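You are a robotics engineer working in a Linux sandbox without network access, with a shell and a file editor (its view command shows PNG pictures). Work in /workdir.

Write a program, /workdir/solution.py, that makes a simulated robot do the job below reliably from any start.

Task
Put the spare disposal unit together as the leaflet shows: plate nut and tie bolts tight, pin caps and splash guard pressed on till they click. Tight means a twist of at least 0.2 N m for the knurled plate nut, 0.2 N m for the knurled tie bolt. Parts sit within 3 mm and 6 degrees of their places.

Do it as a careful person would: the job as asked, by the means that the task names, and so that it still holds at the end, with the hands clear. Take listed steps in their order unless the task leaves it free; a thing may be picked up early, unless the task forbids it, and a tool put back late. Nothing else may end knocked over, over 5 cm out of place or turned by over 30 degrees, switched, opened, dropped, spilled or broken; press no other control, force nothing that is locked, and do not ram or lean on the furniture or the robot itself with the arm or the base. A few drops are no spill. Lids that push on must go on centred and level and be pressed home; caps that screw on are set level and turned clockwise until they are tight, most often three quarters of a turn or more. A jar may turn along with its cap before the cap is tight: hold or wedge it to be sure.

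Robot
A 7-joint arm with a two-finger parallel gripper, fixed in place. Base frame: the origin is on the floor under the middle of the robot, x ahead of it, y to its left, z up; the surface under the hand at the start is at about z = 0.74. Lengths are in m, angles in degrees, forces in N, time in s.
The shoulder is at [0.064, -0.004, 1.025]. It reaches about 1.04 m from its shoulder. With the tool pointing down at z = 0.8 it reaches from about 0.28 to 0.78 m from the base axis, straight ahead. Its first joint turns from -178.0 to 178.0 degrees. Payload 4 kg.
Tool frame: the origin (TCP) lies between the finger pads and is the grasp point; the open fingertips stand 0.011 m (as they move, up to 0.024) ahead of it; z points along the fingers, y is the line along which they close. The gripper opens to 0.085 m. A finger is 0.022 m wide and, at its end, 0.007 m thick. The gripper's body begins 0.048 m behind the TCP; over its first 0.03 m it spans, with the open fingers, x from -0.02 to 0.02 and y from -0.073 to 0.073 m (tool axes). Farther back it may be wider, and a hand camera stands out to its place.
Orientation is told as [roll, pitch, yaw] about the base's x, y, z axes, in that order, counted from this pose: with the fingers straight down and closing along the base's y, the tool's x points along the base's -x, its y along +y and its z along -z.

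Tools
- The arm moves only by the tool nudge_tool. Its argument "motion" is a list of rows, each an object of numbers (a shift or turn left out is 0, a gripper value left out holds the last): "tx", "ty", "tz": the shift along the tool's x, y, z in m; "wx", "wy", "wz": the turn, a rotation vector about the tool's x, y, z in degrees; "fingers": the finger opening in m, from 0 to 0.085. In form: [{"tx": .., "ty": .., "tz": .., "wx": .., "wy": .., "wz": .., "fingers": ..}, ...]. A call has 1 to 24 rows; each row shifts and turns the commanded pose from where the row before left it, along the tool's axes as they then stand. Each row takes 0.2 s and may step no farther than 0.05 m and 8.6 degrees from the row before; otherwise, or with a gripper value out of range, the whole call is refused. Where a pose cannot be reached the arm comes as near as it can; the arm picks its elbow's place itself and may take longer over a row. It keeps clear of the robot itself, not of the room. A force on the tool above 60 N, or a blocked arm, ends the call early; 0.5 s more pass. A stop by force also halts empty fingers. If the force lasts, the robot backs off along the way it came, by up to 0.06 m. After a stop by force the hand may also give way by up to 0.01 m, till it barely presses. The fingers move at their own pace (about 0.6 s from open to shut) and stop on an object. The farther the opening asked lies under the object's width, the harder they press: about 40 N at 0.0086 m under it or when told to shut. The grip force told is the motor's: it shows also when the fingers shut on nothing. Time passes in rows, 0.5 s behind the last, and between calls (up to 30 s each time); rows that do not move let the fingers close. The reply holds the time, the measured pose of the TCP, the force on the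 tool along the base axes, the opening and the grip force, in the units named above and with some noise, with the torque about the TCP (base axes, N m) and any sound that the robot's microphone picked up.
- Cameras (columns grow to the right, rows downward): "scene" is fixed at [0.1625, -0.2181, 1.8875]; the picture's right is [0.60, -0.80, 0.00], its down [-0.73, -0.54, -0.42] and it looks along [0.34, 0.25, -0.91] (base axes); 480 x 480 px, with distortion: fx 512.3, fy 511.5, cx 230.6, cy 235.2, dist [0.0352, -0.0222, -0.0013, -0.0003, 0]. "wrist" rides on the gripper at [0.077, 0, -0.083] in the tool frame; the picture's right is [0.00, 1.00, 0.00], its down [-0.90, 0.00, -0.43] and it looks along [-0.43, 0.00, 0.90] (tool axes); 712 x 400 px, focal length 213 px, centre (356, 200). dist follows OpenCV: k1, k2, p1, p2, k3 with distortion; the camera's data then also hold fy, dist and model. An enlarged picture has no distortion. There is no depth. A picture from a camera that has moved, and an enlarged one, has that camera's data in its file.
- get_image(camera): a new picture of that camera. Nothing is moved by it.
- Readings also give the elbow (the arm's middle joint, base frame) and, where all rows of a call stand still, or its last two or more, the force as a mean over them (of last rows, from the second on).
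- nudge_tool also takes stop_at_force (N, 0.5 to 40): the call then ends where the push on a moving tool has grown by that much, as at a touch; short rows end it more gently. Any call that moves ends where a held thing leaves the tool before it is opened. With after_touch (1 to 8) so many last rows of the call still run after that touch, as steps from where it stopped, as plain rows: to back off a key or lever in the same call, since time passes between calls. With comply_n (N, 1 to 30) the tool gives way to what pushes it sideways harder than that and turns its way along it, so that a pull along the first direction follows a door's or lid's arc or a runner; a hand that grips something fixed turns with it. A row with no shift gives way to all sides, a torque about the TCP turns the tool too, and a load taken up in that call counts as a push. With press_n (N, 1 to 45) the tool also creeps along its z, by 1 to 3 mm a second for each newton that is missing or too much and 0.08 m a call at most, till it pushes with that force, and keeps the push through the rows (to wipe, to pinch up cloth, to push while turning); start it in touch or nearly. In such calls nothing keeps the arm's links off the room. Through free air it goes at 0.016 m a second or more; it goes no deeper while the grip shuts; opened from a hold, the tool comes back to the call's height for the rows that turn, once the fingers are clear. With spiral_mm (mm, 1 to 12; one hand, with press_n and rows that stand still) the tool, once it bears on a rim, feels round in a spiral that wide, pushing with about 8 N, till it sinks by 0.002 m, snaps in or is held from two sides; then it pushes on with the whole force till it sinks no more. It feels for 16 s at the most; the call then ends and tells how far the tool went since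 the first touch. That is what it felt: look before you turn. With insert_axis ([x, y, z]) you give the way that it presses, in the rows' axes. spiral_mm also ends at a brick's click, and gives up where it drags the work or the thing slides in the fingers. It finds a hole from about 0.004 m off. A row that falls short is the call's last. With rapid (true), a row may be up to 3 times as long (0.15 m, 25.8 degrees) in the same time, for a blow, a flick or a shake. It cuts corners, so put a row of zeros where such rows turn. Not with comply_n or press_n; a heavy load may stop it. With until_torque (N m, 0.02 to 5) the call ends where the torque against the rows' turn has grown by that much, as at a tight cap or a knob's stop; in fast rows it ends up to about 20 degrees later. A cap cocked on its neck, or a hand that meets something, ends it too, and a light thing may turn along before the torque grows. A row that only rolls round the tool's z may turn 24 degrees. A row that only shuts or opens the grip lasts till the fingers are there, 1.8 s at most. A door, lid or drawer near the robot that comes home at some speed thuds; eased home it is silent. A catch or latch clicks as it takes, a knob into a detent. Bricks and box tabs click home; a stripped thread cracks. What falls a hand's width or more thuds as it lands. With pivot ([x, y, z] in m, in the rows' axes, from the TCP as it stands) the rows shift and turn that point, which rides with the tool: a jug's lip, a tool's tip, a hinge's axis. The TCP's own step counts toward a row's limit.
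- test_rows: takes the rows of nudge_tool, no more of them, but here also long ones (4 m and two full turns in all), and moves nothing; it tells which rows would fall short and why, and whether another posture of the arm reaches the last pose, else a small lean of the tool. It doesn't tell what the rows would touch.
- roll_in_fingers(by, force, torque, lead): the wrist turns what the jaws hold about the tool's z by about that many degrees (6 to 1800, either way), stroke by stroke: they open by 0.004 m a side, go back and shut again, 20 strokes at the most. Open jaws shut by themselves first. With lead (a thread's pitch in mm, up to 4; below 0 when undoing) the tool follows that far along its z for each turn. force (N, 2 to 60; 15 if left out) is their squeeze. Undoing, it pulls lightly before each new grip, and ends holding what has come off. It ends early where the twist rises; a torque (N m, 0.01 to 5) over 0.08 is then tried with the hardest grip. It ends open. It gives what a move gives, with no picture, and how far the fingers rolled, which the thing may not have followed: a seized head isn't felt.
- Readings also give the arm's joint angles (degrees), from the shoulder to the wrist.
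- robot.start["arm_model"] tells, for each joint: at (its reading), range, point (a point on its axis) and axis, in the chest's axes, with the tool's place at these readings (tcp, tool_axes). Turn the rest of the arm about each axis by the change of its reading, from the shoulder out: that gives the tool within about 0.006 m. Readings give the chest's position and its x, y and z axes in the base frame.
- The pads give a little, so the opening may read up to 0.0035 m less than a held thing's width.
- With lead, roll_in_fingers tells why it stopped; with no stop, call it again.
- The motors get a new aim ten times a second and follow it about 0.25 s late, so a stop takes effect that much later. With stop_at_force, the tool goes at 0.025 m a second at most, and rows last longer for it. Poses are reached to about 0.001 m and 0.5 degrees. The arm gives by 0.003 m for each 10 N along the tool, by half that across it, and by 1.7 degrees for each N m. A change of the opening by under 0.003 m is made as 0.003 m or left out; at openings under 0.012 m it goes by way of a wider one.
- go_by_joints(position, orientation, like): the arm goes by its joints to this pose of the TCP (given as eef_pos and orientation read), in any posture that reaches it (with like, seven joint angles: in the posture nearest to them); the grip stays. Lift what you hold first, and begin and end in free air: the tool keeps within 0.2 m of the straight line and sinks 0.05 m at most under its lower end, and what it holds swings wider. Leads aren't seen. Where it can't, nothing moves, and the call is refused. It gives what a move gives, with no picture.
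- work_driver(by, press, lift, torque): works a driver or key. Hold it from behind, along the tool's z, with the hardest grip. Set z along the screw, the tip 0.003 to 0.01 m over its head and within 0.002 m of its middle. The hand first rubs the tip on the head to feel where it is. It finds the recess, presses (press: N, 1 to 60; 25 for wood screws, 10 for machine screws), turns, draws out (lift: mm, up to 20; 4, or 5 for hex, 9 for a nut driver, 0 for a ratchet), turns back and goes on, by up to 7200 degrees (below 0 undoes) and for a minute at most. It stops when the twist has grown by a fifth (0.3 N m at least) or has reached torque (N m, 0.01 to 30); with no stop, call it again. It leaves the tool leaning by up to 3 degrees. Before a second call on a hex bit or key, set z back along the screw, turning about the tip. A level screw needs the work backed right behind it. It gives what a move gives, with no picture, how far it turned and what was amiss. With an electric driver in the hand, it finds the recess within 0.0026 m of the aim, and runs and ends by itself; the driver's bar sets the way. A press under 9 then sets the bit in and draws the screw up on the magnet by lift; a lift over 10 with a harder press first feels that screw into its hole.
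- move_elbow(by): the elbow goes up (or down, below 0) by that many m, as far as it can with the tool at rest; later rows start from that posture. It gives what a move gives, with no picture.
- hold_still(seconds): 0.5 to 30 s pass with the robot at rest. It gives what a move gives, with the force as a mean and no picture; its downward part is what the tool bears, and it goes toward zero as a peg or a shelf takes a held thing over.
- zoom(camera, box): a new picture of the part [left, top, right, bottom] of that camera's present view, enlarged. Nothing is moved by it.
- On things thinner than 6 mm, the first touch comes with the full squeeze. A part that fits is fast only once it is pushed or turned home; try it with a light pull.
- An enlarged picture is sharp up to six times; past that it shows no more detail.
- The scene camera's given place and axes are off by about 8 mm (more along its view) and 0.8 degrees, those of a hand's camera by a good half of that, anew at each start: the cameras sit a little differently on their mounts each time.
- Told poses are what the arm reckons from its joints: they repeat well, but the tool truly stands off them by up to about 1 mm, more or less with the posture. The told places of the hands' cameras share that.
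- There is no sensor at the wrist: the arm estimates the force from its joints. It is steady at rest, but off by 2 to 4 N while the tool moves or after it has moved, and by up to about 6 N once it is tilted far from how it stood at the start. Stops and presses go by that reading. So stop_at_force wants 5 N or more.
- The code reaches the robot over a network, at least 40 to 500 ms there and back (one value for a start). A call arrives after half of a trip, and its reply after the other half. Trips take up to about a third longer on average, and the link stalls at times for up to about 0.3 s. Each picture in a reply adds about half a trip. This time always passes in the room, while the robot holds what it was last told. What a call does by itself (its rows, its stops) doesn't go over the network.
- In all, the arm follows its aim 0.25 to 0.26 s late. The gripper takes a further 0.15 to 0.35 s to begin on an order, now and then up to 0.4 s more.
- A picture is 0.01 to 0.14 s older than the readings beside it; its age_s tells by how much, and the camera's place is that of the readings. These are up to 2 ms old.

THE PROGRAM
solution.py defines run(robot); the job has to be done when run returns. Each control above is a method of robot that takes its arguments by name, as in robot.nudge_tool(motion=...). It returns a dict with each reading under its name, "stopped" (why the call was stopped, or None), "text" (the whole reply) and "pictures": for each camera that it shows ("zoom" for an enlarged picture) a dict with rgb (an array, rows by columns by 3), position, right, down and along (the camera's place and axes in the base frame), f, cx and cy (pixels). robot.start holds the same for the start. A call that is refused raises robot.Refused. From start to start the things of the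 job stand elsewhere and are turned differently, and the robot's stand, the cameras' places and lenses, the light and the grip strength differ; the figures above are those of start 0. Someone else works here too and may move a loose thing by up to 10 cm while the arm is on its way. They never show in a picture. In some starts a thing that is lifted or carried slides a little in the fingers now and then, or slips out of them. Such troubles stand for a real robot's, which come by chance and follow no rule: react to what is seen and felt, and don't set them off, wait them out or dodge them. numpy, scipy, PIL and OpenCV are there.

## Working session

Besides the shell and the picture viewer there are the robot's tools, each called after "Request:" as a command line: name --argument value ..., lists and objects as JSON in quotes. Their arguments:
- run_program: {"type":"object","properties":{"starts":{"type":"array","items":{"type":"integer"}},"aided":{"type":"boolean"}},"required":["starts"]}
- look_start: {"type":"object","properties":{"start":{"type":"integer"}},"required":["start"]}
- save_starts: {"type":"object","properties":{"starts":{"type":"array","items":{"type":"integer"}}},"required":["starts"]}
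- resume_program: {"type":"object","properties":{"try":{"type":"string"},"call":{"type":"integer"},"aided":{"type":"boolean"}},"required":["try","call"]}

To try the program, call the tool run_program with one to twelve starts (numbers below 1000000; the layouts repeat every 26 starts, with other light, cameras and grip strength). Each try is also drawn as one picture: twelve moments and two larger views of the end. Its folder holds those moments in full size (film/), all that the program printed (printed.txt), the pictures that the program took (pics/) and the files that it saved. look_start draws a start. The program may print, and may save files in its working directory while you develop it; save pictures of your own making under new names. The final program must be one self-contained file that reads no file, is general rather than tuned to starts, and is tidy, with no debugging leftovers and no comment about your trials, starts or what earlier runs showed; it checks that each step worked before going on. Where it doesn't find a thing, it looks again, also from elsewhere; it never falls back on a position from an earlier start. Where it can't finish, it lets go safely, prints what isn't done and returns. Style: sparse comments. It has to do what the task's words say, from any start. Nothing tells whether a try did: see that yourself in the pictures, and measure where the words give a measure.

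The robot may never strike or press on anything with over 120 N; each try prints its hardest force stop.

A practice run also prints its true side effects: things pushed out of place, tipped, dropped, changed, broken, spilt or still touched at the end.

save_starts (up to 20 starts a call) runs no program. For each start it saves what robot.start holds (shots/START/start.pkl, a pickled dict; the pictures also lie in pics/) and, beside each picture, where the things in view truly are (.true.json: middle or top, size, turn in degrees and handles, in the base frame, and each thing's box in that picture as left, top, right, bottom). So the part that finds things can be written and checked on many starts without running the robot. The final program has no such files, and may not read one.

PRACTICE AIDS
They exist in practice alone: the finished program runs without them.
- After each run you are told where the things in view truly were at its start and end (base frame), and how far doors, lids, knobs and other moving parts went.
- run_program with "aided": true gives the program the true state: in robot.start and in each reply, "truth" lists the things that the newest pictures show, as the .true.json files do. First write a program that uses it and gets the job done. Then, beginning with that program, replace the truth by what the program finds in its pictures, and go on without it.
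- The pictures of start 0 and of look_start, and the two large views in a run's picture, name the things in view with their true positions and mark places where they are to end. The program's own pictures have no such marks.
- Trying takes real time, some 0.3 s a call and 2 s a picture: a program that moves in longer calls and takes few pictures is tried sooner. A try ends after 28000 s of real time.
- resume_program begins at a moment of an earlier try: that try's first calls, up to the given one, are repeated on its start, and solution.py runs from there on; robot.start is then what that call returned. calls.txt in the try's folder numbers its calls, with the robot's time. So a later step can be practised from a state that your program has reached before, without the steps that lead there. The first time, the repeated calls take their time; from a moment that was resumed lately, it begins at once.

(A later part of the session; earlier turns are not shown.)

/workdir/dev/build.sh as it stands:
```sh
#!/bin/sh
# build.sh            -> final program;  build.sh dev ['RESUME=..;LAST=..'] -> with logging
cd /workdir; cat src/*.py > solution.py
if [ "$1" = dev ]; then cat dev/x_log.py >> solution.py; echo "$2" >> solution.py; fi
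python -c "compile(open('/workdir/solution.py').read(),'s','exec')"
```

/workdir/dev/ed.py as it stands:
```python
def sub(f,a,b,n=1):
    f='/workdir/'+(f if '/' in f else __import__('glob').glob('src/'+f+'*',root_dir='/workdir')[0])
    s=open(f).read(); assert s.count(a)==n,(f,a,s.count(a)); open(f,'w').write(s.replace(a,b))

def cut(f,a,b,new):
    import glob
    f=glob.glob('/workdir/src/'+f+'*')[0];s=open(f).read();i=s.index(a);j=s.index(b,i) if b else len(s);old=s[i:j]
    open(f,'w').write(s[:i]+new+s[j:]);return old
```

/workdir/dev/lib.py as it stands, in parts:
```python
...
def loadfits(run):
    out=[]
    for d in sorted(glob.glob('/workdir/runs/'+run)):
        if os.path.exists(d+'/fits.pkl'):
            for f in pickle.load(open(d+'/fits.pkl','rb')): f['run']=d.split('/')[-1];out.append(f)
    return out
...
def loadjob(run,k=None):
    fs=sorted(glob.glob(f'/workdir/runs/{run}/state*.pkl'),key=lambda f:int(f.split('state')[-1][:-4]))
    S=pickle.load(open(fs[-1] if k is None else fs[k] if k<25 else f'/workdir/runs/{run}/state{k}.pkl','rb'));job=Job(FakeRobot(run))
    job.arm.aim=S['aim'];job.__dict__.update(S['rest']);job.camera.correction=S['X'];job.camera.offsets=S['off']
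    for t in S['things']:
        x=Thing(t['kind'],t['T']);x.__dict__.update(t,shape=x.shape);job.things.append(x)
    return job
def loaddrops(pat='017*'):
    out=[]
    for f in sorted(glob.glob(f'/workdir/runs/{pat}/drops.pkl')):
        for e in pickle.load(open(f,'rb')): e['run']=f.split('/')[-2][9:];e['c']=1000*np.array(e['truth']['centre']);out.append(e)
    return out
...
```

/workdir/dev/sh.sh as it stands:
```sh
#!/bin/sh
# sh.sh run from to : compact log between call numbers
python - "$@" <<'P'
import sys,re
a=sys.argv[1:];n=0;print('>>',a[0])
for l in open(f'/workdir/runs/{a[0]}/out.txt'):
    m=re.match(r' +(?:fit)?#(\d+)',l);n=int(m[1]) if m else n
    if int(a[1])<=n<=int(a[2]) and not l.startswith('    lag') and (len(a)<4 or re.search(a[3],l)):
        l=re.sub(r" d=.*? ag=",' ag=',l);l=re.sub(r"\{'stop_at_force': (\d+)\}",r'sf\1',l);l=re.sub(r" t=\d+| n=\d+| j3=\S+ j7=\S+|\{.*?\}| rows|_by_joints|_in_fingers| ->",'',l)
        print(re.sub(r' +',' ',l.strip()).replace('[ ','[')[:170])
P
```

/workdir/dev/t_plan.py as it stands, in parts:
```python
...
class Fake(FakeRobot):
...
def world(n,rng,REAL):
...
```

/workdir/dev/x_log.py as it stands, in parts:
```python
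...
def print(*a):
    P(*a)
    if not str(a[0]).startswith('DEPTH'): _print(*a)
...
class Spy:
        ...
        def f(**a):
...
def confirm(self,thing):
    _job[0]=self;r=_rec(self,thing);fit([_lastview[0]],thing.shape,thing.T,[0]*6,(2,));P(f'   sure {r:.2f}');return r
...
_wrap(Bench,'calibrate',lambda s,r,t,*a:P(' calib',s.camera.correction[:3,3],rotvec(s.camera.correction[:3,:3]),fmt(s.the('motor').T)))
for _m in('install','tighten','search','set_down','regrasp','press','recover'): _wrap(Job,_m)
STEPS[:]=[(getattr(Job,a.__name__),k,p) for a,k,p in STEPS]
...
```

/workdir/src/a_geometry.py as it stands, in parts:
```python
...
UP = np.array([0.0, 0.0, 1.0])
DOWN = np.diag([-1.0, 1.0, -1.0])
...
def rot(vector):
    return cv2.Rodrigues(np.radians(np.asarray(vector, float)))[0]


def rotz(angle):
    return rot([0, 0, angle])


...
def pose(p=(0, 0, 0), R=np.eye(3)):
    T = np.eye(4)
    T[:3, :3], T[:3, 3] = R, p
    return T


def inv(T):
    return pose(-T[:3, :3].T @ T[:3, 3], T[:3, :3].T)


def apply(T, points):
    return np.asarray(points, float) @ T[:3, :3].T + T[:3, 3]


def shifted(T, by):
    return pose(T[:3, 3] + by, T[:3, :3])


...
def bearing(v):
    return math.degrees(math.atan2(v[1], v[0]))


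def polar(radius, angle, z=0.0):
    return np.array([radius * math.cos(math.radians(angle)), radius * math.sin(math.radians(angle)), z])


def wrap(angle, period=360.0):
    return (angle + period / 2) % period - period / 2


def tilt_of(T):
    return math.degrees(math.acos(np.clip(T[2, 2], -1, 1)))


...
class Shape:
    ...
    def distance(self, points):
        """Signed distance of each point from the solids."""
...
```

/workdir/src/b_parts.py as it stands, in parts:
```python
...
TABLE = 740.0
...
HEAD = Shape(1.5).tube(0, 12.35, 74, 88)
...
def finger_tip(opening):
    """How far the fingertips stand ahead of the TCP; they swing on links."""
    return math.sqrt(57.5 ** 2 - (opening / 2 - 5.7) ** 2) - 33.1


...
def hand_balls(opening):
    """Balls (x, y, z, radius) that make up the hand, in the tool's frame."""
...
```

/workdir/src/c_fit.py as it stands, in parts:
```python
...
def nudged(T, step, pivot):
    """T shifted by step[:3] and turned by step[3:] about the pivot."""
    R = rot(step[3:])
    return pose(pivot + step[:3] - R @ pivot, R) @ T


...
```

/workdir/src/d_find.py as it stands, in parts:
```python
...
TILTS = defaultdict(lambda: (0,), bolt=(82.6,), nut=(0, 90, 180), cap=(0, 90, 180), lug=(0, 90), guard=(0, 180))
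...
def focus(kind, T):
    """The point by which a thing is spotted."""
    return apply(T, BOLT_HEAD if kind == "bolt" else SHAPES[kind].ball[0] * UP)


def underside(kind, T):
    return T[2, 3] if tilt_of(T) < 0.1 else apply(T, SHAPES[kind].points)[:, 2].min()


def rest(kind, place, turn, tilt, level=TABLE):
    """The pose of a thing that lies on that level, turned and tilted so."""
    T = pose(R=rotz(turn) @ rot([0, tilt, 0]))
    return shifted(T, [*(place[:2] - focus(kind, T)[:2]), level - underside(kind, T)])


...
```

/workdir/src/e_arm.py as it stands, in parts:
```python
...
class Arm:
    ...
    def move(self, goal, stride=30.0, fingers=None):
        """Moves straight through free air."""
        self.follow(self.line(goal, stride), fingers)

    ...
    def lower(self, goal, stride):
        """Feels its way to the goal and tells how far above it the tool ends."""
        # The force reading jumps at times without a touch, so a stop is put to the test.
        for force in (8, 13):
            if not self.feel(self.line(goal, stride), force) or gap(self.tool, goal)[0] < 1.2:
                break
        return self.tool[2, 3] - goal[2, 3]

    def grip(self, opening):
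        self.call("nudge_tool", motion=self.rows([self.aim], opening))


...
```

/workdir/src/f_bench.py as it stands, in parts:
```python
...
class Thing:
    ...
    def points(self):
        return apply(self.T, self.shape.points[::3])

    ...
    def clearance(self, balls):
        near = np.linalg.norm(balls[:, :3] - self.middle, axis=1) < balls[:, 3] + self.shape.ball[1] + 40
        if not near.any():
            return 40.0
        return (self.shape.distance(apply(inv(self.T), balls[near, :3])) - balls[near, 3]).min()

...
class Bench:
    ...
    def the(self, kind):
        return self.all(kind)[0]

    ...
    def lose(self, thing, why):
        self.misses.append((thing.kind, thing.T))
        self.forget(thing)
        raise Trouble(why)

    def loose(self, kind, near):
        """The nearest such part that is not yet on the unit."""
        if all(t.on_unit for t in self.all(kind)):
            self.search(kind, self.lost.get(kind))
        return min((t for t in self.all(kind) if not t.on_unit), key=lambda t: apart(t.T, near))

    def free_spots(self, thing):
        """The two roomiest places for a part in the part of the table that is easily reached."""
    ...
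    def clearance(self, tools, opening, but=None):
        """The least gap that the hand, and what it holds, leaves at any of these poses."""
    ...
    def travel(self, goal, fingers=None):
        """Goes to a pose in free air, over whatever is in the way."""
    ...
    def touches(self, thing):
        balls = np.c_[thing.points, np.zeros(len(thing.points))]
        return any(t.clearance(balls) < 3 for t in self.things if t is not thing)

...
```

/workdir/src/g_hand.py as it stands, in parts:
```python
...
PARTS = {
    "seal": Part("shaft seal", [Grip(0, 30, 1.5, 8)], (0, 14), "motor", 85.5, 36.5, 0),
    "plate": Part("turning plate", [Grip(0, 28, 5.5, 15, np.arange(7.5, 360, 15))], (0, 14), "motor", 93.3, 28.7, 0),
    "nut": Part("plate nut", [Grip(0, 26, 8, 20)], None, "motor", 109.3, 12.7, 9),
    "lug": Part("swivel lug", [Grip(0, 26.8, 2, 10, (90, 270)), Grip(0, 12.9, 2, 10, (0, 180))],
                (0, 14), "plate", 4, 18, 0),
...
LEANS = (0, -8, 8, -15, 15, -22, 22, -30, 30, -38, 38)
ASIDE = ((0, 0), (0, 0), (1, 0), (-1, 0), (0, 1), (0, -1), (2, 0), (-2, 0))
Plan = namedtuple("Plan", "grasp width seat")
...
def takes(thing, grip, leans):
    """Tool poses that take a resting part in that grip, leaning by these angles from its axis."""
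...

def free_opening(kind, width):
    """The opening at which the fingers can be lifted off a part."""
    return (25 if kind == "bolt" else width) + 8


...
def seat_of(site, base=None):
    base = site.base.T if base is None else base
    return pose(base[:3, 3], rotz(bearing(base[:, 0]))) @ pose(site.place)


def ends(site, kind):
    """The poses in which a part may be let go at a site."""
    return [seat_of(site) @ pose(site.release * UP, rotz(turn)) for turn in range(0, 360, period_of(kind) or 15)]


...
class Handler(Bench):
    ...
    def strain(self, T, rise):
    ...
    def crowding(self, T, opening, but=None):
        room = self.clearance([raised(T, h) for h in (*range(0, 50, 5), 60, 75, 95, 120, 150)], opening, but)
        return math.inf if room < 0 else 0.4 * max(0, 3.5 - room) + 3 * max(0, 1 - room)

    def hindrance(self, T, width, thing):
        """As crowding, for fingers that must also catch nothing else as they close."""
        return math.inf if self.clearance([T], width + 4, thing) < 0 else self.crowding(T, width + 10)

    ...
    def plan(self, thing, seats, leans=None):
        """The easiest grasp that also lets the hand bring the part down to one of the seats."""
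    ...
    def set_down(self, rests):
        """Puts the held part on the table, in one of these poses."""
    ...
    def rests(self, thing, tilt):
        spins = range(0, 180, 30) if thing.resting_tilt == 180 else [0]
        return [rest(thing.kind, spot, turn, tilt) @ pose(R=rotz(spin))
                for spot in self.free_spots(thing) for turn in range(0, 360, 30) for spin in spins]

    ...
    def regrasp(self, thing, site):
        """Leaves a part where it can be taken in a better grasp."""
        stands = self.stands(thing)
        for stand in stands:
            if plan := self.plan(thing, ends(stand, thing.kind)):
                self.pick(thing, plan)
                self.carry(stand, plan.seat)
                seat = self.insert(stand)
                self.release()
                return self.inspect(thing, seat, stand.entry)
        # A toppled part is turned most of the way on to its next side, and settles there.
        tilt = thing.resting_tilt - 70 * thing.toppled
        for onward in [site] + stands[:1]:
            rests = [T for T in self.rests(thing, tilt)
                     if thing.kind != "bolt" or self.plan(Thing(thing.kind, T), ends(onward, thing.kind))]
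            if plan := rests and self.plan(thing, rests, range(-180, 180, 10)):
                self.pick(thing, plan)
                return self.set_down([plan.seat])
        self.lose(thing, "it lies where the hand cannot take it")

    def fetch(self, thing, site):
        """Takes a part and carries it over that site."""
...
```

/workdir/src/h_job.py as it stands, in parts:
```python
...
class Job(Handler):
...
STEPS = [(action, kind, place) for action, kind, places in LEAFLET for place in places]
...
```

```bash
cd /workdir/dev && grep "plan lug \[40" ../runs/018_start18/out.txt; ./sh.sh 018_start18 182 185; cat > /tmp/t1.py <<'E'
exec(open('lib.py').read())
job=loadjob('018_start18',5)
F=[f for f in loadfits('018_start18') if f['n']==181][0]
job.things=[t for t in job.things if t.kind!='lug' or t.on_unit];lug=Thing('lug',F['T']);job.things.append(lug)
m=job.the('motor');print(apply(inv(m.T),lug.middle),bearing((inv(m.T)@lug.T)[:,0]))
def worst(T,w):
    B=hand_balls(w);W=np.c_[apply(T,B[:,:3]),B[:,3]];o=[]
    for t in job.things:
        if t is lug: continue
        d=t.shape.distance(apply(inv(t.T),W[:,:3]))-W[:,3];o.append((round(float(d.min()),1),t.kind,B[d.argmin()].round().tolist()))
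    return sorted(o)[:2]
for g in PARTS['lug'].grips:
  for T in takes(lug,g,range(-40,41,10)):
    print(g.width,round(180-tilt_of(T)),round(job.strain(T,45),1),round(job.hindrance(T,g.width,lug),1),worst(T,g.width+10))
E
python /tmp/t1.py
```

```text
 plan lug [403.95 620.52 739.69] tilt 0.0 yaw 49.8 pick lean 0 q=[ 61.  73.   0.  30.   0.  77. -11.] place lean 0 q=[60. 49.  0. 65. -0. 66. 75.] 0.0s
>> 018_start18
#182 2 [404.1 620.6 798.2] F[-0.3, 3.1, -0.9] w=36.7/0
#183 7 sf8 [404.1 621. 765.3] F[-1.3, 1.5, -0.3] w=36.5/0
#184 1 f=17.8 [404.1 620.8 764.8] F[-1.6, 1.7, -0.2] w=26.9/29
#185 4 [404.1 620.9 810.8] F[0.7, 1.1, -1.4] w=26.9/28
[-2.71 99.28  4.77] 94.16640225528654
26.8 40 inf inf [(-51.1, 'motor', [82.0, 0.0, -95.0, 30.0]), (-43.8, 'nut', [0.0, 0.0, -135.0, 45.0])]
26.8 30 2.6 inf [(-47.0, 'motor', [82.0, 0.0, -95.0, 30.0]), (-25.5, 'nut', [0.0, 0.0, -135.0, 45.0])]
26.8 20 inf inf [(-28.9, 'seal', [82.0, 0.0, -95.0, 30.0]), (-27.0, 'motor', [82.0, 0.0, -95.0, 30.0])]
26.8 10 inf inf [(-30.4, 'motor', [82.0, 0.0, -95.0, 30.0]), (-28.7, 'plate', [82.0, 0.0, -95.0, 30.0])]
26.8 0 inf inf [(-24.9, 'nut', [82.0, 0.0, -95.0, 30.0]), (-17.2, 'motor', [82.0, 0.0, -95.0, 30.0])]
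26.8 10 inf inf [(-4.5, 'nut', [82.0, 0.0, -95.0, 30.0]), (4.3, 'motor', [82.0, 0.0, -95.0, 30.0])]
26.8 20 inf 0.0 [(10.3, 'motor', [82.0, 0.0, -95.0, 30.0]), (20.2, 'plate', [82.0, 0.0, -95.0, 30.0])]
26.8 30 inf 0.0 [(14.4, 'leaflet', [0.0, 0.0, -310.0, 55.0]), (21.9, 'motor', [82.0, 0.0, -95.0, 30.0])]
26.8 40 inf inf [(-31.8, 'leaflet', [0.0, 0.0, -310.0, 55.0]), (29.5, 'motor', [11.0, 18.0, 23.0, 0.0])]
26.8 40 inf inf [(-31.8, 'leaflet', [0.0, 0.0, -310.0, 55.0]), (29.5, 'motor', [-11.0, -18.0, 23.0, 0.0])]
26.8 30 inf inf [(-14.9, 'leaflet', [58.0, -28.0, -152.0, 24.0]), (27.0, 'motor', [-11.0, -18.0, 23.0, 0.0])]
26.8 20 inf 0.0 [(4.6, 'leaflet', [82.0, 0.0, -95.0, 30.0]), (25.2, 'motor', [-45.0, -8.0, -93.0, 16.0])]
26.8 10 inf 0.0 [(8.3, 'motor', [-45.0, -8.0, -93.0, 16.0]), (13.9, 'leaflet', [82.0, 0.0, -95.0, 30.0])]
26.8 0 0.0 inf [(-2.3, 'motor', [-45.0, 8.0, -93.0, 16.0]), (7.4, 'plate', [-45.0, -8.0, -93.0, 16.0])]
26.8 10 0.4 inf [(-14.1, 'motor', [0.0, 0.0, -100.0, 42.0]), (-2.4, 'plate', [-45.0, 8.0, -93.0, 16.0])]
26.8 20 1.0 inf [(-25.0, 'motor', [0.0, 0.0, -100.0, 42.0]), (-21.4, 'nut', [-43.0, 0.0, -118.0, 23.0])]
26.8 30 2.6 inf [(-25.7, 'motor', [0.0, 0.0, -100.0, 42.0]), (-25.5, 'nut', [0.0, 0.0, -135.0, 45.0])]
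26.8 40 inf inf [(-43.8, 'nut', [0.0, 0.0, -135.0, 45.0]), (-35.5, 'plate', [0.0, 0.0, -100.0, 42.0])]
12.9 40 inf inf [(-17.0, 'motor', [-8.0, -60.0, -75.0, 15.0]), (5.2, 'plate', [-8.0, -60.0, -75.0, 15.0])]
12.9 30 inf inf [(-18.3, 'motor', [-8.0, -49.0, -51.0, 14.0]), (-7.1, 'plate', [-8.0, -60.0, -75.0, 15.0])]
12.9 20 inf inf [(-21.1, 'motor', [-8.0, -49.0, -51.0, 14.0]), (-10.5, 'plate', [-8.0, -60.0, -75.0, 15.0])]
12.9 10 0.9 inf [(-21.6, 'motor', [8.0, -49.0, -51.0, 14.0]), (-12.0, 'plate', [8.0, -60.0, -75.0, 15.0])]
12.9 0 0.0 inf [(-23.1, 'motor', [8.0, -49.0, -51.0, 14.0]), (-11.2, 'plate', [-8.0, -60.0, -75.0, 15.0])]
12.9 10 0.4 inf [(-20.9, 'motor', [8.0, -49.0, -51.0, 14.0]), (-10.9, 'plate', [-8.0, -60.0, -75.0, 15.0])]
12.9 20 1.0 inf [(-19.9, 'motor', [8.0, -49.0, -51.0, 14.0]), (-9.6, 'plate', [8.0, -60.0, -75.0, 15.0])]
12.9 30 1.8 inf [(-17.2, 'motor', [8.0, -60.0, -75.0, 15.0]), (-0.1, 'plate', [8.0, -60.0, -75.0, 15.0])]
12.9 40 2.8 inf [(-16.1, 'motor', [8.0, -60.0, -75.0, 15.0]), (13.1, 'plate', [8.0, -60.0, -75.0, 15.0])]
12.9 40 2.8 inf [(-16.1, 'motor', [-8.0, 60.0, -75.0, 15.0]), (13.1, 'plate', [-8.0, 60.0, -75.0, 15.0])]
12.9 30 1.8 inf [(-17.2, 'motor', [-8.0, 60.0, -75.0, 15.0]), (-0.1, 'plate', [-8.0, 60.0, -75.0, 15.0])]
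12.9 20 1.0 inf [(-19.9, 'motor', [-8.0, 49.0, -51.0, 14.0]), (-9.6, 'plate', [-8.0, 60.0, -75.0, 15.0])]
12.9 10 0.4 inf [(-20.9, 'motor', [-8.0, 49.0, -51.0, 14.0]), (-10.9, 'plate', [8.0, 60.0, -75.0, 15.0])]
12.9 0 0.0 inf [(-23.1, 'motor', [-8.0, 49.0, -51.0, 14.0]), (-11.2, 'plate', [8.0, 60.0, -75.0, 15.0])]
12.9 10 0.9 inf [(-21.6, 'motor', [-8.0, 49.0, -51.0, 14.0]), (-12.0, 'plate', [-8.0, 60.0, -75.0, 15.0])]
12.9 20 inf inf [(-21.1, 'motor', [8.0, 49.0, -51.0, 14.0]), (-10.5, 'plate', [8.0, 60.0, -75.0, 15.0])]
12.9 30 inf inf [(-18.3, 'motor', [8.0, 49.0, -51.0, 14.0]), (-7.1, 'plate', [8.0, 60.0, -75.0, 15.0])]
12.9 40 inf inf [(-17.0, 'motor', [8.0, 60.0, -75.0, 15.0]), (5.2, 'plate', [8.0, 60.0, -75.0, 15.0])]
```

```bash
cd /workdir/dev && cat > /tmp/e.py <<'E'
from ed import sub,cut
sub('b_','polar(31, a, -93), 13','polar(30, a, -96), 13')
sub('b_','''    plug = [(-45, -8, -93, 16), (-45, 8, -93, 16), (-43, 0, -118, 23)]
''','''    plug = [(-out, side, -87, 4.5) for out in (40, 46, 52) for side in (-13, -6.5, 0, 6.5, 13)]
    plug += [(-45, side, -back, 13) for side in (-7, 7) for back in (97, 108, 120)]
''')
E
PYTHONPATH=. python /tmp/e.py; cat > t_reach.py <<'E'
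from lib import *
from t_plan import Fake,world
def setup(n,kind):
    W=world(n,np.random.default_rng(n),True);job=Job(Fake());job.things=W
    feet=np.vstack([t.points[t.points[:,2]<TABLE+30,:2] for t in W]);job.table=cv2.convexHull(feet.astype(np.float32));job.area=cv2.convexHull(np.vstack([feet,job.arm.shoulder[:2]]).astype(np.float32))
    for a,k,p in STEPS:
        if a.__name__!='install': continue
        site=job.site(k,p);t=job.loose(k,seat_of(site))
        if k==kind: return job,t,site
        t.T=seat_of(site);t.on_unit=True
def one(a):
    n,kind=a;job,t,site=setup(n,kind);rng=np.random.default_rng(n);m=job.the('motor');out=[]
    while len(out)<N:
        r=rng.uniform(68,125);b=rng.uniform(0,360);t.T=rest(kind,m.T[:3,3]+polar(r,b),rng.uniform(0,360),TILTS[kind][0] if rng.random()<.7 else rng.choice(TILTS[kind]))
        if job.touches(t): continue
        ok=not t.toppled and job.plan(t,ends(site,kind)) or job.plan(t,job.rests(t,t.resting_tilt-70*t.toppled),range(-180,180,10))
        ok=2 if ok else 1 if job.plan(t,job.rests(t,t.resting_tilt),range(-180,180,10)) else 0
        if not ok and hasattr(job,'way_out'): ok=3 if job.way_out(t) else 0
        out.append((ok,r,wrap(b-bearing(m.T[:3,3]-job.arm.shoulder)),t.toppled))
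    return out
N=8
if __name__=='__main__':
    from multiprocessing import Pool
    cv2.setNumThreads(1)
    with Pool(2) as p:
      for kind in sys.argv[1:]:
        A=np.array(sum(p.map(one,[(n,kind) for n in range(0,20,2)]),[]))
        print(kind,np.bincount(A[:,0].astype(int)),'toppled fail',(A[A[:,3]>0,0]==0).mean() if A[:,3].any() else '',[(int(r),int(b),int(t)) for o,r,b,t in A if not o][:24],flush=True)
E
time python t_reach.py lug cap nut seal bolt
```

```text
lug [28  4 48] toppled fail 0.6153846153846154 [(121, -84, 1), (107, 122, 1), (102, -111, 0), (83, -137, 0), (92, -132, 0), (87, 170, 1), (92, -90, 0), (96, 162, 1), (80, 173, 0), (79, -68, 0), (93, -162, 0), (86, -15, 1), (79, -77, 0), (101, -153, 1), (76, 122, 0), (93, -152, 0), (97, 43, 0), (80, -85, 0), (79, 37, 0), (99, -135, 0), (100, -141, 0), (105, -60, 0), (85, -163, 0), (89, -88, 0)]
cap [22  4 54] toppled fail 0.625 [(121, -84, 1), (107, 122, 1), (83, -137, 0), (92, -132, 0), (87, 170, 1), (73, 58, 0), (92, -90, 0), (80, 173, 1), (93, -162, 0), (86, -15, 1), (79, -77, 0), (101, -153, 1), (93, -152, 0), (106, 50, 1), (80, -85, 0), (115, 79, 1), (99, -135, 0), (100, -141, 0), (85, -163, 0), (90, -164, 0), (95, -19, 1), (103, -139, 1)]
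nut [17  5 58] toppled fail 0.4666666666666667 [(121, -84, 1), (83, -137, 0), (92, -132, 0), (87, 170, 1), (92, -90, 0), (80, 173, 1), (93, -162, 0), (86, -15, 1), (79, -77, 0), (101, -153, 1), (93, -152, 0), (106, 50, 1), (80, -85, 0), (79, 37, 0), (115, 79, 1), (85, -163, 0), (90, -164, 0)]
seal [10  0 70] toppled fail  [(83, -137, 0), (86, -40, 0), (97, -160, 0), (92, -90, 0), (82, -158, 0), (80, -58, 0), (87, -121, 0), (81, -176, 0), (90, -164, 0), (90, -108, 0)]
bolt [13  0 67] toppled fail  [(92, -132, 0), (86, -40, 0), (106, -67, 0), (92, -90, 0), (108, -35, 0), (87, 65, 0), (85, -56, 0), (103, 151, 0), (94, 152, 0), (82, -30, 0), (94, 155, 0), (95, -19, 0), (76, 27, 0)]
real	2m21.285s
user	3m56.243s
sys	0m0.167s
```

```bash
cd /workdir/dev && cat drops.py | head -30; python drops.py 2>&1 | cut -c1-200 | tail -32
```

```text
import glob,re,sys,numpy as np
for f in sorted(glob.glob('/workdir/runs/'+sys.argv[1]+'/out.txt')):
    L=open(f).read().split('\n');kind='';last=np.zeros(3)
    for i,l in enumerate(L):
        m=re.match(r' fit#\d+ confirm (\w+) \[(.*?)\]',l)
        if m: kind=m[1];last=np.array(m[2].split(),float)
        if 'left the tool' in l and l.startswith('   #'):
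            p=np.array(re.search(r'-> \[(.*?)\]',l)[1].split(),float)
            nxt=next((x for x in L[i:] if re.match(r' fit#\d+ (confirm|inspect) '+kind,x)),'')
            m=re.match(r' fit#(\d+) (\w+) \w+ \[(.*?)\] tilt (\S+).*ag=(\S+) n=\d+ ?(.*)',nxt)
            q=np.array(m[3].split(),float) if m else None
            print(f.split('/')[-2],l.split()[0],kind,'go' if 'go_by' in l else 'rows','tcp z',round(p[2]),'way',round(np.linalg.norm((p-last)[:2])),*(['moved',round(np.linalg.norm((q-last)[:2])),'z',round(q[2]),'tilt',m[4],'ag',m[5],m[6]] if m else ['NOT FOUND']))
Traceback (most recent call last):
  File "/workdir/dev/drops.py", line 2, in <module>
    for f in sorted(glob.glob('/workdir/runs/'+sys.argv[1]+'/out.txt')):
                                               ~~~~~~~~^^^
IndexError: list index out of range
```

```bash
cd /workdir/dev && python drops.py '0*' | grep -v "guard rows tcp z 97" | cut -c1-130; for d in ../runs/01[2-68]*; do echo -n "$(basename $d | sed s/_start/_/):$(grep -c 'fit#.* confirm' $d/out.txt)/$(grep '^   #' $d/out.txt | grep 'left the tool' | grep -vc 'w=7[34]') "; done
```

```text
012_start0 #42  go tcp z 868 way 588 NOT FOUND
013_start12 #275 bolt go tcp z 909 way 50 moved 4 z 788 tilt 82.7 ag 0.26 err=[ 1.1 42.3 45.4]
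013_start2 #194 lug go tcp z 925 way 259 moved 265 z 740 tilt 0.0 ag 0.95 err=[ 0.1  0.5 -0.3]
013_start9 #133 lug rows tcp z 811 way 0 moved 17 z 740 tilt 0.0 ag 0.96 err=[ 0.2  0.5 -0.2]
014_start0 #64 plate rows tcp z 814 way 1 moved 0 z 740 tilt 0.0 ag 0.92 err=[-0.9  0.2 -0. ]
014_start0 #129 lug rows tcp z 811 way 1 moved 296 z 740 tilt 0.0 ag 0.95 err=[-1.1  0.4 -0.1]
014_start12 #215 ring rows tcp z 830 way 49 moved 7 z 740 tilt 0.0 ag 0.84 err=[-0.5 -0.6  0.8]
014_start2 #133 lug rows tcp z 810 way 0 moved 6 z 740 tilt 0.0 ag 0.88 err=[ 0.4  0.7 -0.3]
014_start2 #213 ring rows tcp z 911 way 49 moved 7 z 740 tilt 0.0 ag 0.82 err=[0.9 0.6 0.9]
014_start2 #396 bolt go tcp z 984 way 86 moved 77 z 743 tilt 83.0 ag 0.74 err=[ 0.2 -0.7  0.6]
014_start9 #236 gasket rows tcp z 825 way 56 moved 12 z 752 tilt 0.0 ag 0.96 err=[-0.7  1.1  0.1]
016_start12 #86 nut rows tcp z 925 way 0 moved 65 z 740 tilt 0.0 ag 0.51 err=[-1.7  1.4 -2.8]
018_start12 #228 gasket rows tcp z 925 way 15 moved 96 z 747 tilt 5.5 ag 0.93 err=[-0.1 -0.9  0.5]
018_start18 #274 gasket rows tcp z 825 way 57 moved 10 z 752 tilt 0.0 ag 0.86 err=[ 0.2  0.1 -0. ]
012_0:0/1 012_4:0/0 012_7:0/0 013_12:16/1 013_18:0/0 013_19:0/0 013_2:9/1 013_7:2/0 013_9:22/1 014_0:9/2 014_12:27/1 014_18:0/0 014_19:0/0 014_2:41/3 014_9:34/1 015_18:0/0 016_0:4/0 016_12:14/1 016_18:0/0 016_19:0/0 018_0:15/0 018_12:17/1 018_18:45/5 018_19:58/0 
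```

```bash
cd /workdir/dev && cat > /tmp/t1.py <<'E'
exec(open('lib.py').read())
R=defaultdict(list)
for e in loaddrops(): R[e['kind']].append(f"{e['start'][2]-740:.0f}>{e['c'][2]-740:.0f}:t{e['truth']['tilt']:.0f}:d{np.linalg.norm((e['c']-e['start'])[:2]):.0f}")
for k in R: print(k,*R[k])
E
python /tmp/t1.py; grep -h "^DROP.*None" ../runs/017*/out.txt
```

```text
seal 176>4:t0:d18 173>10:t152:d35 174>4:t180:d31 182>4:t0:d23 183>4:t180:d60 177>4:t0:d18
plate 181>11:t0:d3 184>-729:t0:d357 156>11:t0:d1 181>11:t0:d24 180>11:t0:d46
lug 182>5:t0:d493 178>5:t0:d9 185>9:t0:d15 184>5:t180:d83 184>5:t0:d146 183>5:t0:d145 184>5:t180:d27 175>5:t0:d1
cap 185>5:t180:d165 184>-733:t87:d515 175>5:t0:d162 185>5:t180:d218 176>5:t0:d0 186>5:t180:d64 151>7:t90:d33 174>7:t90:d15 185>7:t90:d157 185>7:t90:d83
ring 188>17:t0:d15 195>17:t0:d45 207>17:t0:d25 190>22:t5:d69 189>20:t3:d42
gasket 175>62:t85:d2 175>15:t0:d4 190>15:t1:d10 181>15:t0:d16
hopper 224>43:t0:d81 213>43:t0:d74 213>43:t0:d63 215>54:t94:d69 220>43:t180:d204
bolt 199>-732:t82:d259 237>8:t82:d68 238>-732:t82:d187 221>8:t82:d235 240>8:t82:d63 195>53:t82:d102 238>8:t82:d221 256>8:t82:d490 195>8:t82:d27 246>8:t82:d14 261>8:t82:d7 210>8:t82:d165
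mount 232>4:t0:d29 230>34:t33:d81 238>4:t0:d13 230>11:t174:d90 230>4:t0:d11
guard 273>34:t145:d127 199>8:t0:d43 226>8:t0:d52 255>23:t161:d127 261>8:t180:d8
nut 188>10:t0:d211 189>13:t88:d73 190>10:t180:d123 180>10:t0:d3 189>10:t180:d131
```

```bash
cd /workdir/dev && cat > /tmp/e.py <<'E'
from ed import sub,cut
sub('g_','''def free_opening(''','''def pinches(thing):
    """Tool poses and widths that pinch a small part from any side, however it lies."""
    body = apply(thing.T, (HEAD if thing.kind == "bolt" else thing.shape).points)
    for side, lean in itertools.product(range(0, 360, 15), range(-24, 65, 8)):
        R, slant = rotz(side) @ DOWN @ rot([0, -lean, 0]), math.sin(math.radians(lean))
        if (width := np.ptp(body @ R[:, 1])) < 40:
            foot = np.r_[body.mean(0)[:2] + 3 * R[:2, 2], body[:, 2].min() + 1.5 + (11 - 9 * abs(slant)) * abs(slant)]
            yield pose(foot - R @ [-9 * slant, 0, finger_tip(width)], R), width


def free_opening(''')
sub('g_','''        self.lose(thing, "it lies where the hand cannot take it")

''','''        self.draw_out(thing)

    def way_out(self, thing):
        """The easiest pinch that the hand reaches along its own axis, as pose and width."""
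        options = []
        for T, width in pinches(thing):
            way = [T @ pose(-back * UP) for back in range(0, STAND_OFF + 1, 5)]
            cost = self.strain(T, 0) + self.strain(way[-1], 45)
            if cost < math.inf and min(self.clearance([T], width + more, thing) for more in (0, 9)) >= 0:
                if (room := self.clearance(way, width + 9, thing)) >= 0:
                    options.append((cost + self.crowding(way[-1], width + 9) + 2 * max(0, 4 - room), T, width))
        cost, *best = min(options, key=lambda o: o[0], default=[math.inf])
        return cost < math.inf and best

    def draw_out(self, thing):
        """Takes a part out of a tight corner and leaves it in the open."""
        if not (way := self.way_out(thing)):
            self.lose(thing, "it lies where the hand cannot take it")
        arm, (goal, width), seen = self.arm, way, focus(thing.kind, thing.T)
        self.travel(goal @ pose(-STAND_OFF * UP), width + 9)
        self.confirm(thing)
        goal = shifted(goal, (focus(thing.kind, thing.T) - seen) * [1, 1, 0])
        arm.move(goal @ pose(-STAND_OFF * UP))
        arm.lower(goal, 5)
        arm.grip(width - 12)
        self.held, self.grasp, self.width, self.target = thing, inv(arm.tool) @ thing.T, width, None
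        if arm.reply["gripper_force"] < 2:
            self.lose(thing, "the fingers did not close on it")
        self.width = arm.opening
        arm.move(goal @ pose(-STAND_OFF * UP), 10)
        self.set_down([nudged(thing.T, np.r_[spot - seen[:2], TABLE - underside(thing.kind, thing.T), 0, 0, turn], seen)
                       for spot in self.free_spots(thing) for turn in range(0, 360, 30)])
        self.lose(thing, "it had to be moved first")

''')
sub('g_','ASIDE = (','STAND_OFF = 70\nASIDE = (')
sub('dev/x_log.py',"'regrasp','press'","'regrasp','draw_out','press'")
E
PYTHONPATH=. python /tmp/e.py; ./build.sh dev; python - <<'E'
exec(open('lib.py').read())
t=Thing('lug',pose([500,0,TABLE]))
for T,w in list(pinches(t))[:12:2]: print(T[:3,3],T[:3,0],T[:3,2],round(w,1),apply(T,hand_balls(w)[:50,:3])[:,2].min().round(1))
E
time python t_reach.py lug cap nut seal bolt
```

```text
[511.84   0.   764.91] [-0.91  0.    0.41] [-0.41  0.   -0.91] 26.8 738.6
[504.15   0.   766.43] [-0.99  0.    0.14] [-0.14  0.   -0.99] 26.8 741.3
[495.85   0.   766.43] [-0.99  0.   -0.14] [ 0.14  0.   -0.99] 26.8 741.3
[488.16   0.   764.91] [-0.91  0.   -0.41] [ 0.41  0.   -0.91] 26.8 738.6
[482.15   0.   759.53] [-0.77  0.   -0.64] [ 0.64  0.   -0.77] 26.8 734.2
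[478.52   0.   751.7 ] [-0.56  0.   -0.83] [ 0.83  0.   -0.56] 26.8 729.2
lug [ 3  4 48 25] toppled fail 0.07692307692307693 [(92, -90, 0), (80, -85, 0), (95, -19, 1)]
cap [ 4  4 54 18] toppled fail 0.0625 [(73, 58, 0), (92, -90, 0), (80, -85, 0), (95, -19, 1)]
nut [ 3  5 58 14] toppled fail 0.0 [(92, -90, 0), (93, -162, 0), (80, -85, 0)]
seal [ 3  0 70  7] toppled fail  [(86, -40, 0), (92, -90, 0), (82, -158, 0)]
bolt [ 2  0 67 11] toppled fail  [(95, -19, 0), (76, 27, 0)]
real	3m12.258s
user	5m25.596s
sys	0m0.339s
```

```bash
cd /workdir/dev && python - <<'E'
from ed import sub
sub('g_','rot([0, -lean, 0]), math','rot([0, lean, 0]), math')
exec(open('lib.py').read())
t=Thing('lug',pose([500,0,TABLE]))
print([apply(T,hand_balls(w)[:50,:3])[:,2].min().round(1).item() for T,w in list(pinches(t))[:12]])
E
./build.sh dev; time python t_reach.py lug cap bolt; python t_plan.py '[18]'
```

```text
[741.6, 741.6, 741.6, 741.6, 741.6, 741.6, 741.6, 741.6, 741.6, 741.6, 741.6, 741.6]
lug [10  4 48 18] toppled fail 0.07692307692307693 [(92, -90, 0), (80, 173, 0), (93, -162, 0), (93, -152, 0), (80, -85, 0), (79, 37, 0), (85, -163, 0), (90, -164, 0), (95, -19, 1), (90, -106, 0)]
cap [ 9  4 54 13] toppled fail 0.125 [(73, 58, 0), (92, -90, 0), (80, 173, 1), (93, -162, 0), (93, -152, 0), (80, -85, 0), (85, -163, 0), (90, -164, 0), (95, -19, 1)]
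bolt [ 4  0 67  9] toppled fail  [(86, -40, 0), (82, -30, 0), (95, -19, 0), (76, 27, 0)]
18 calls 171 room 3 cpu 16 gasket:3s FAIL install bolt it lies where the hand cannot take it @draw_out [317. 321. 749.]
real	2m21.166s
user	4m0.210s
sys	0m0.240s
```

```bash
cd /workdir/dev && python - <<'E'
from ed import sub
sub('g_','range(-24, 65, 8)','range(-40, 73, 8)')
E
./build.sh dev
```

```text
(no output)
```

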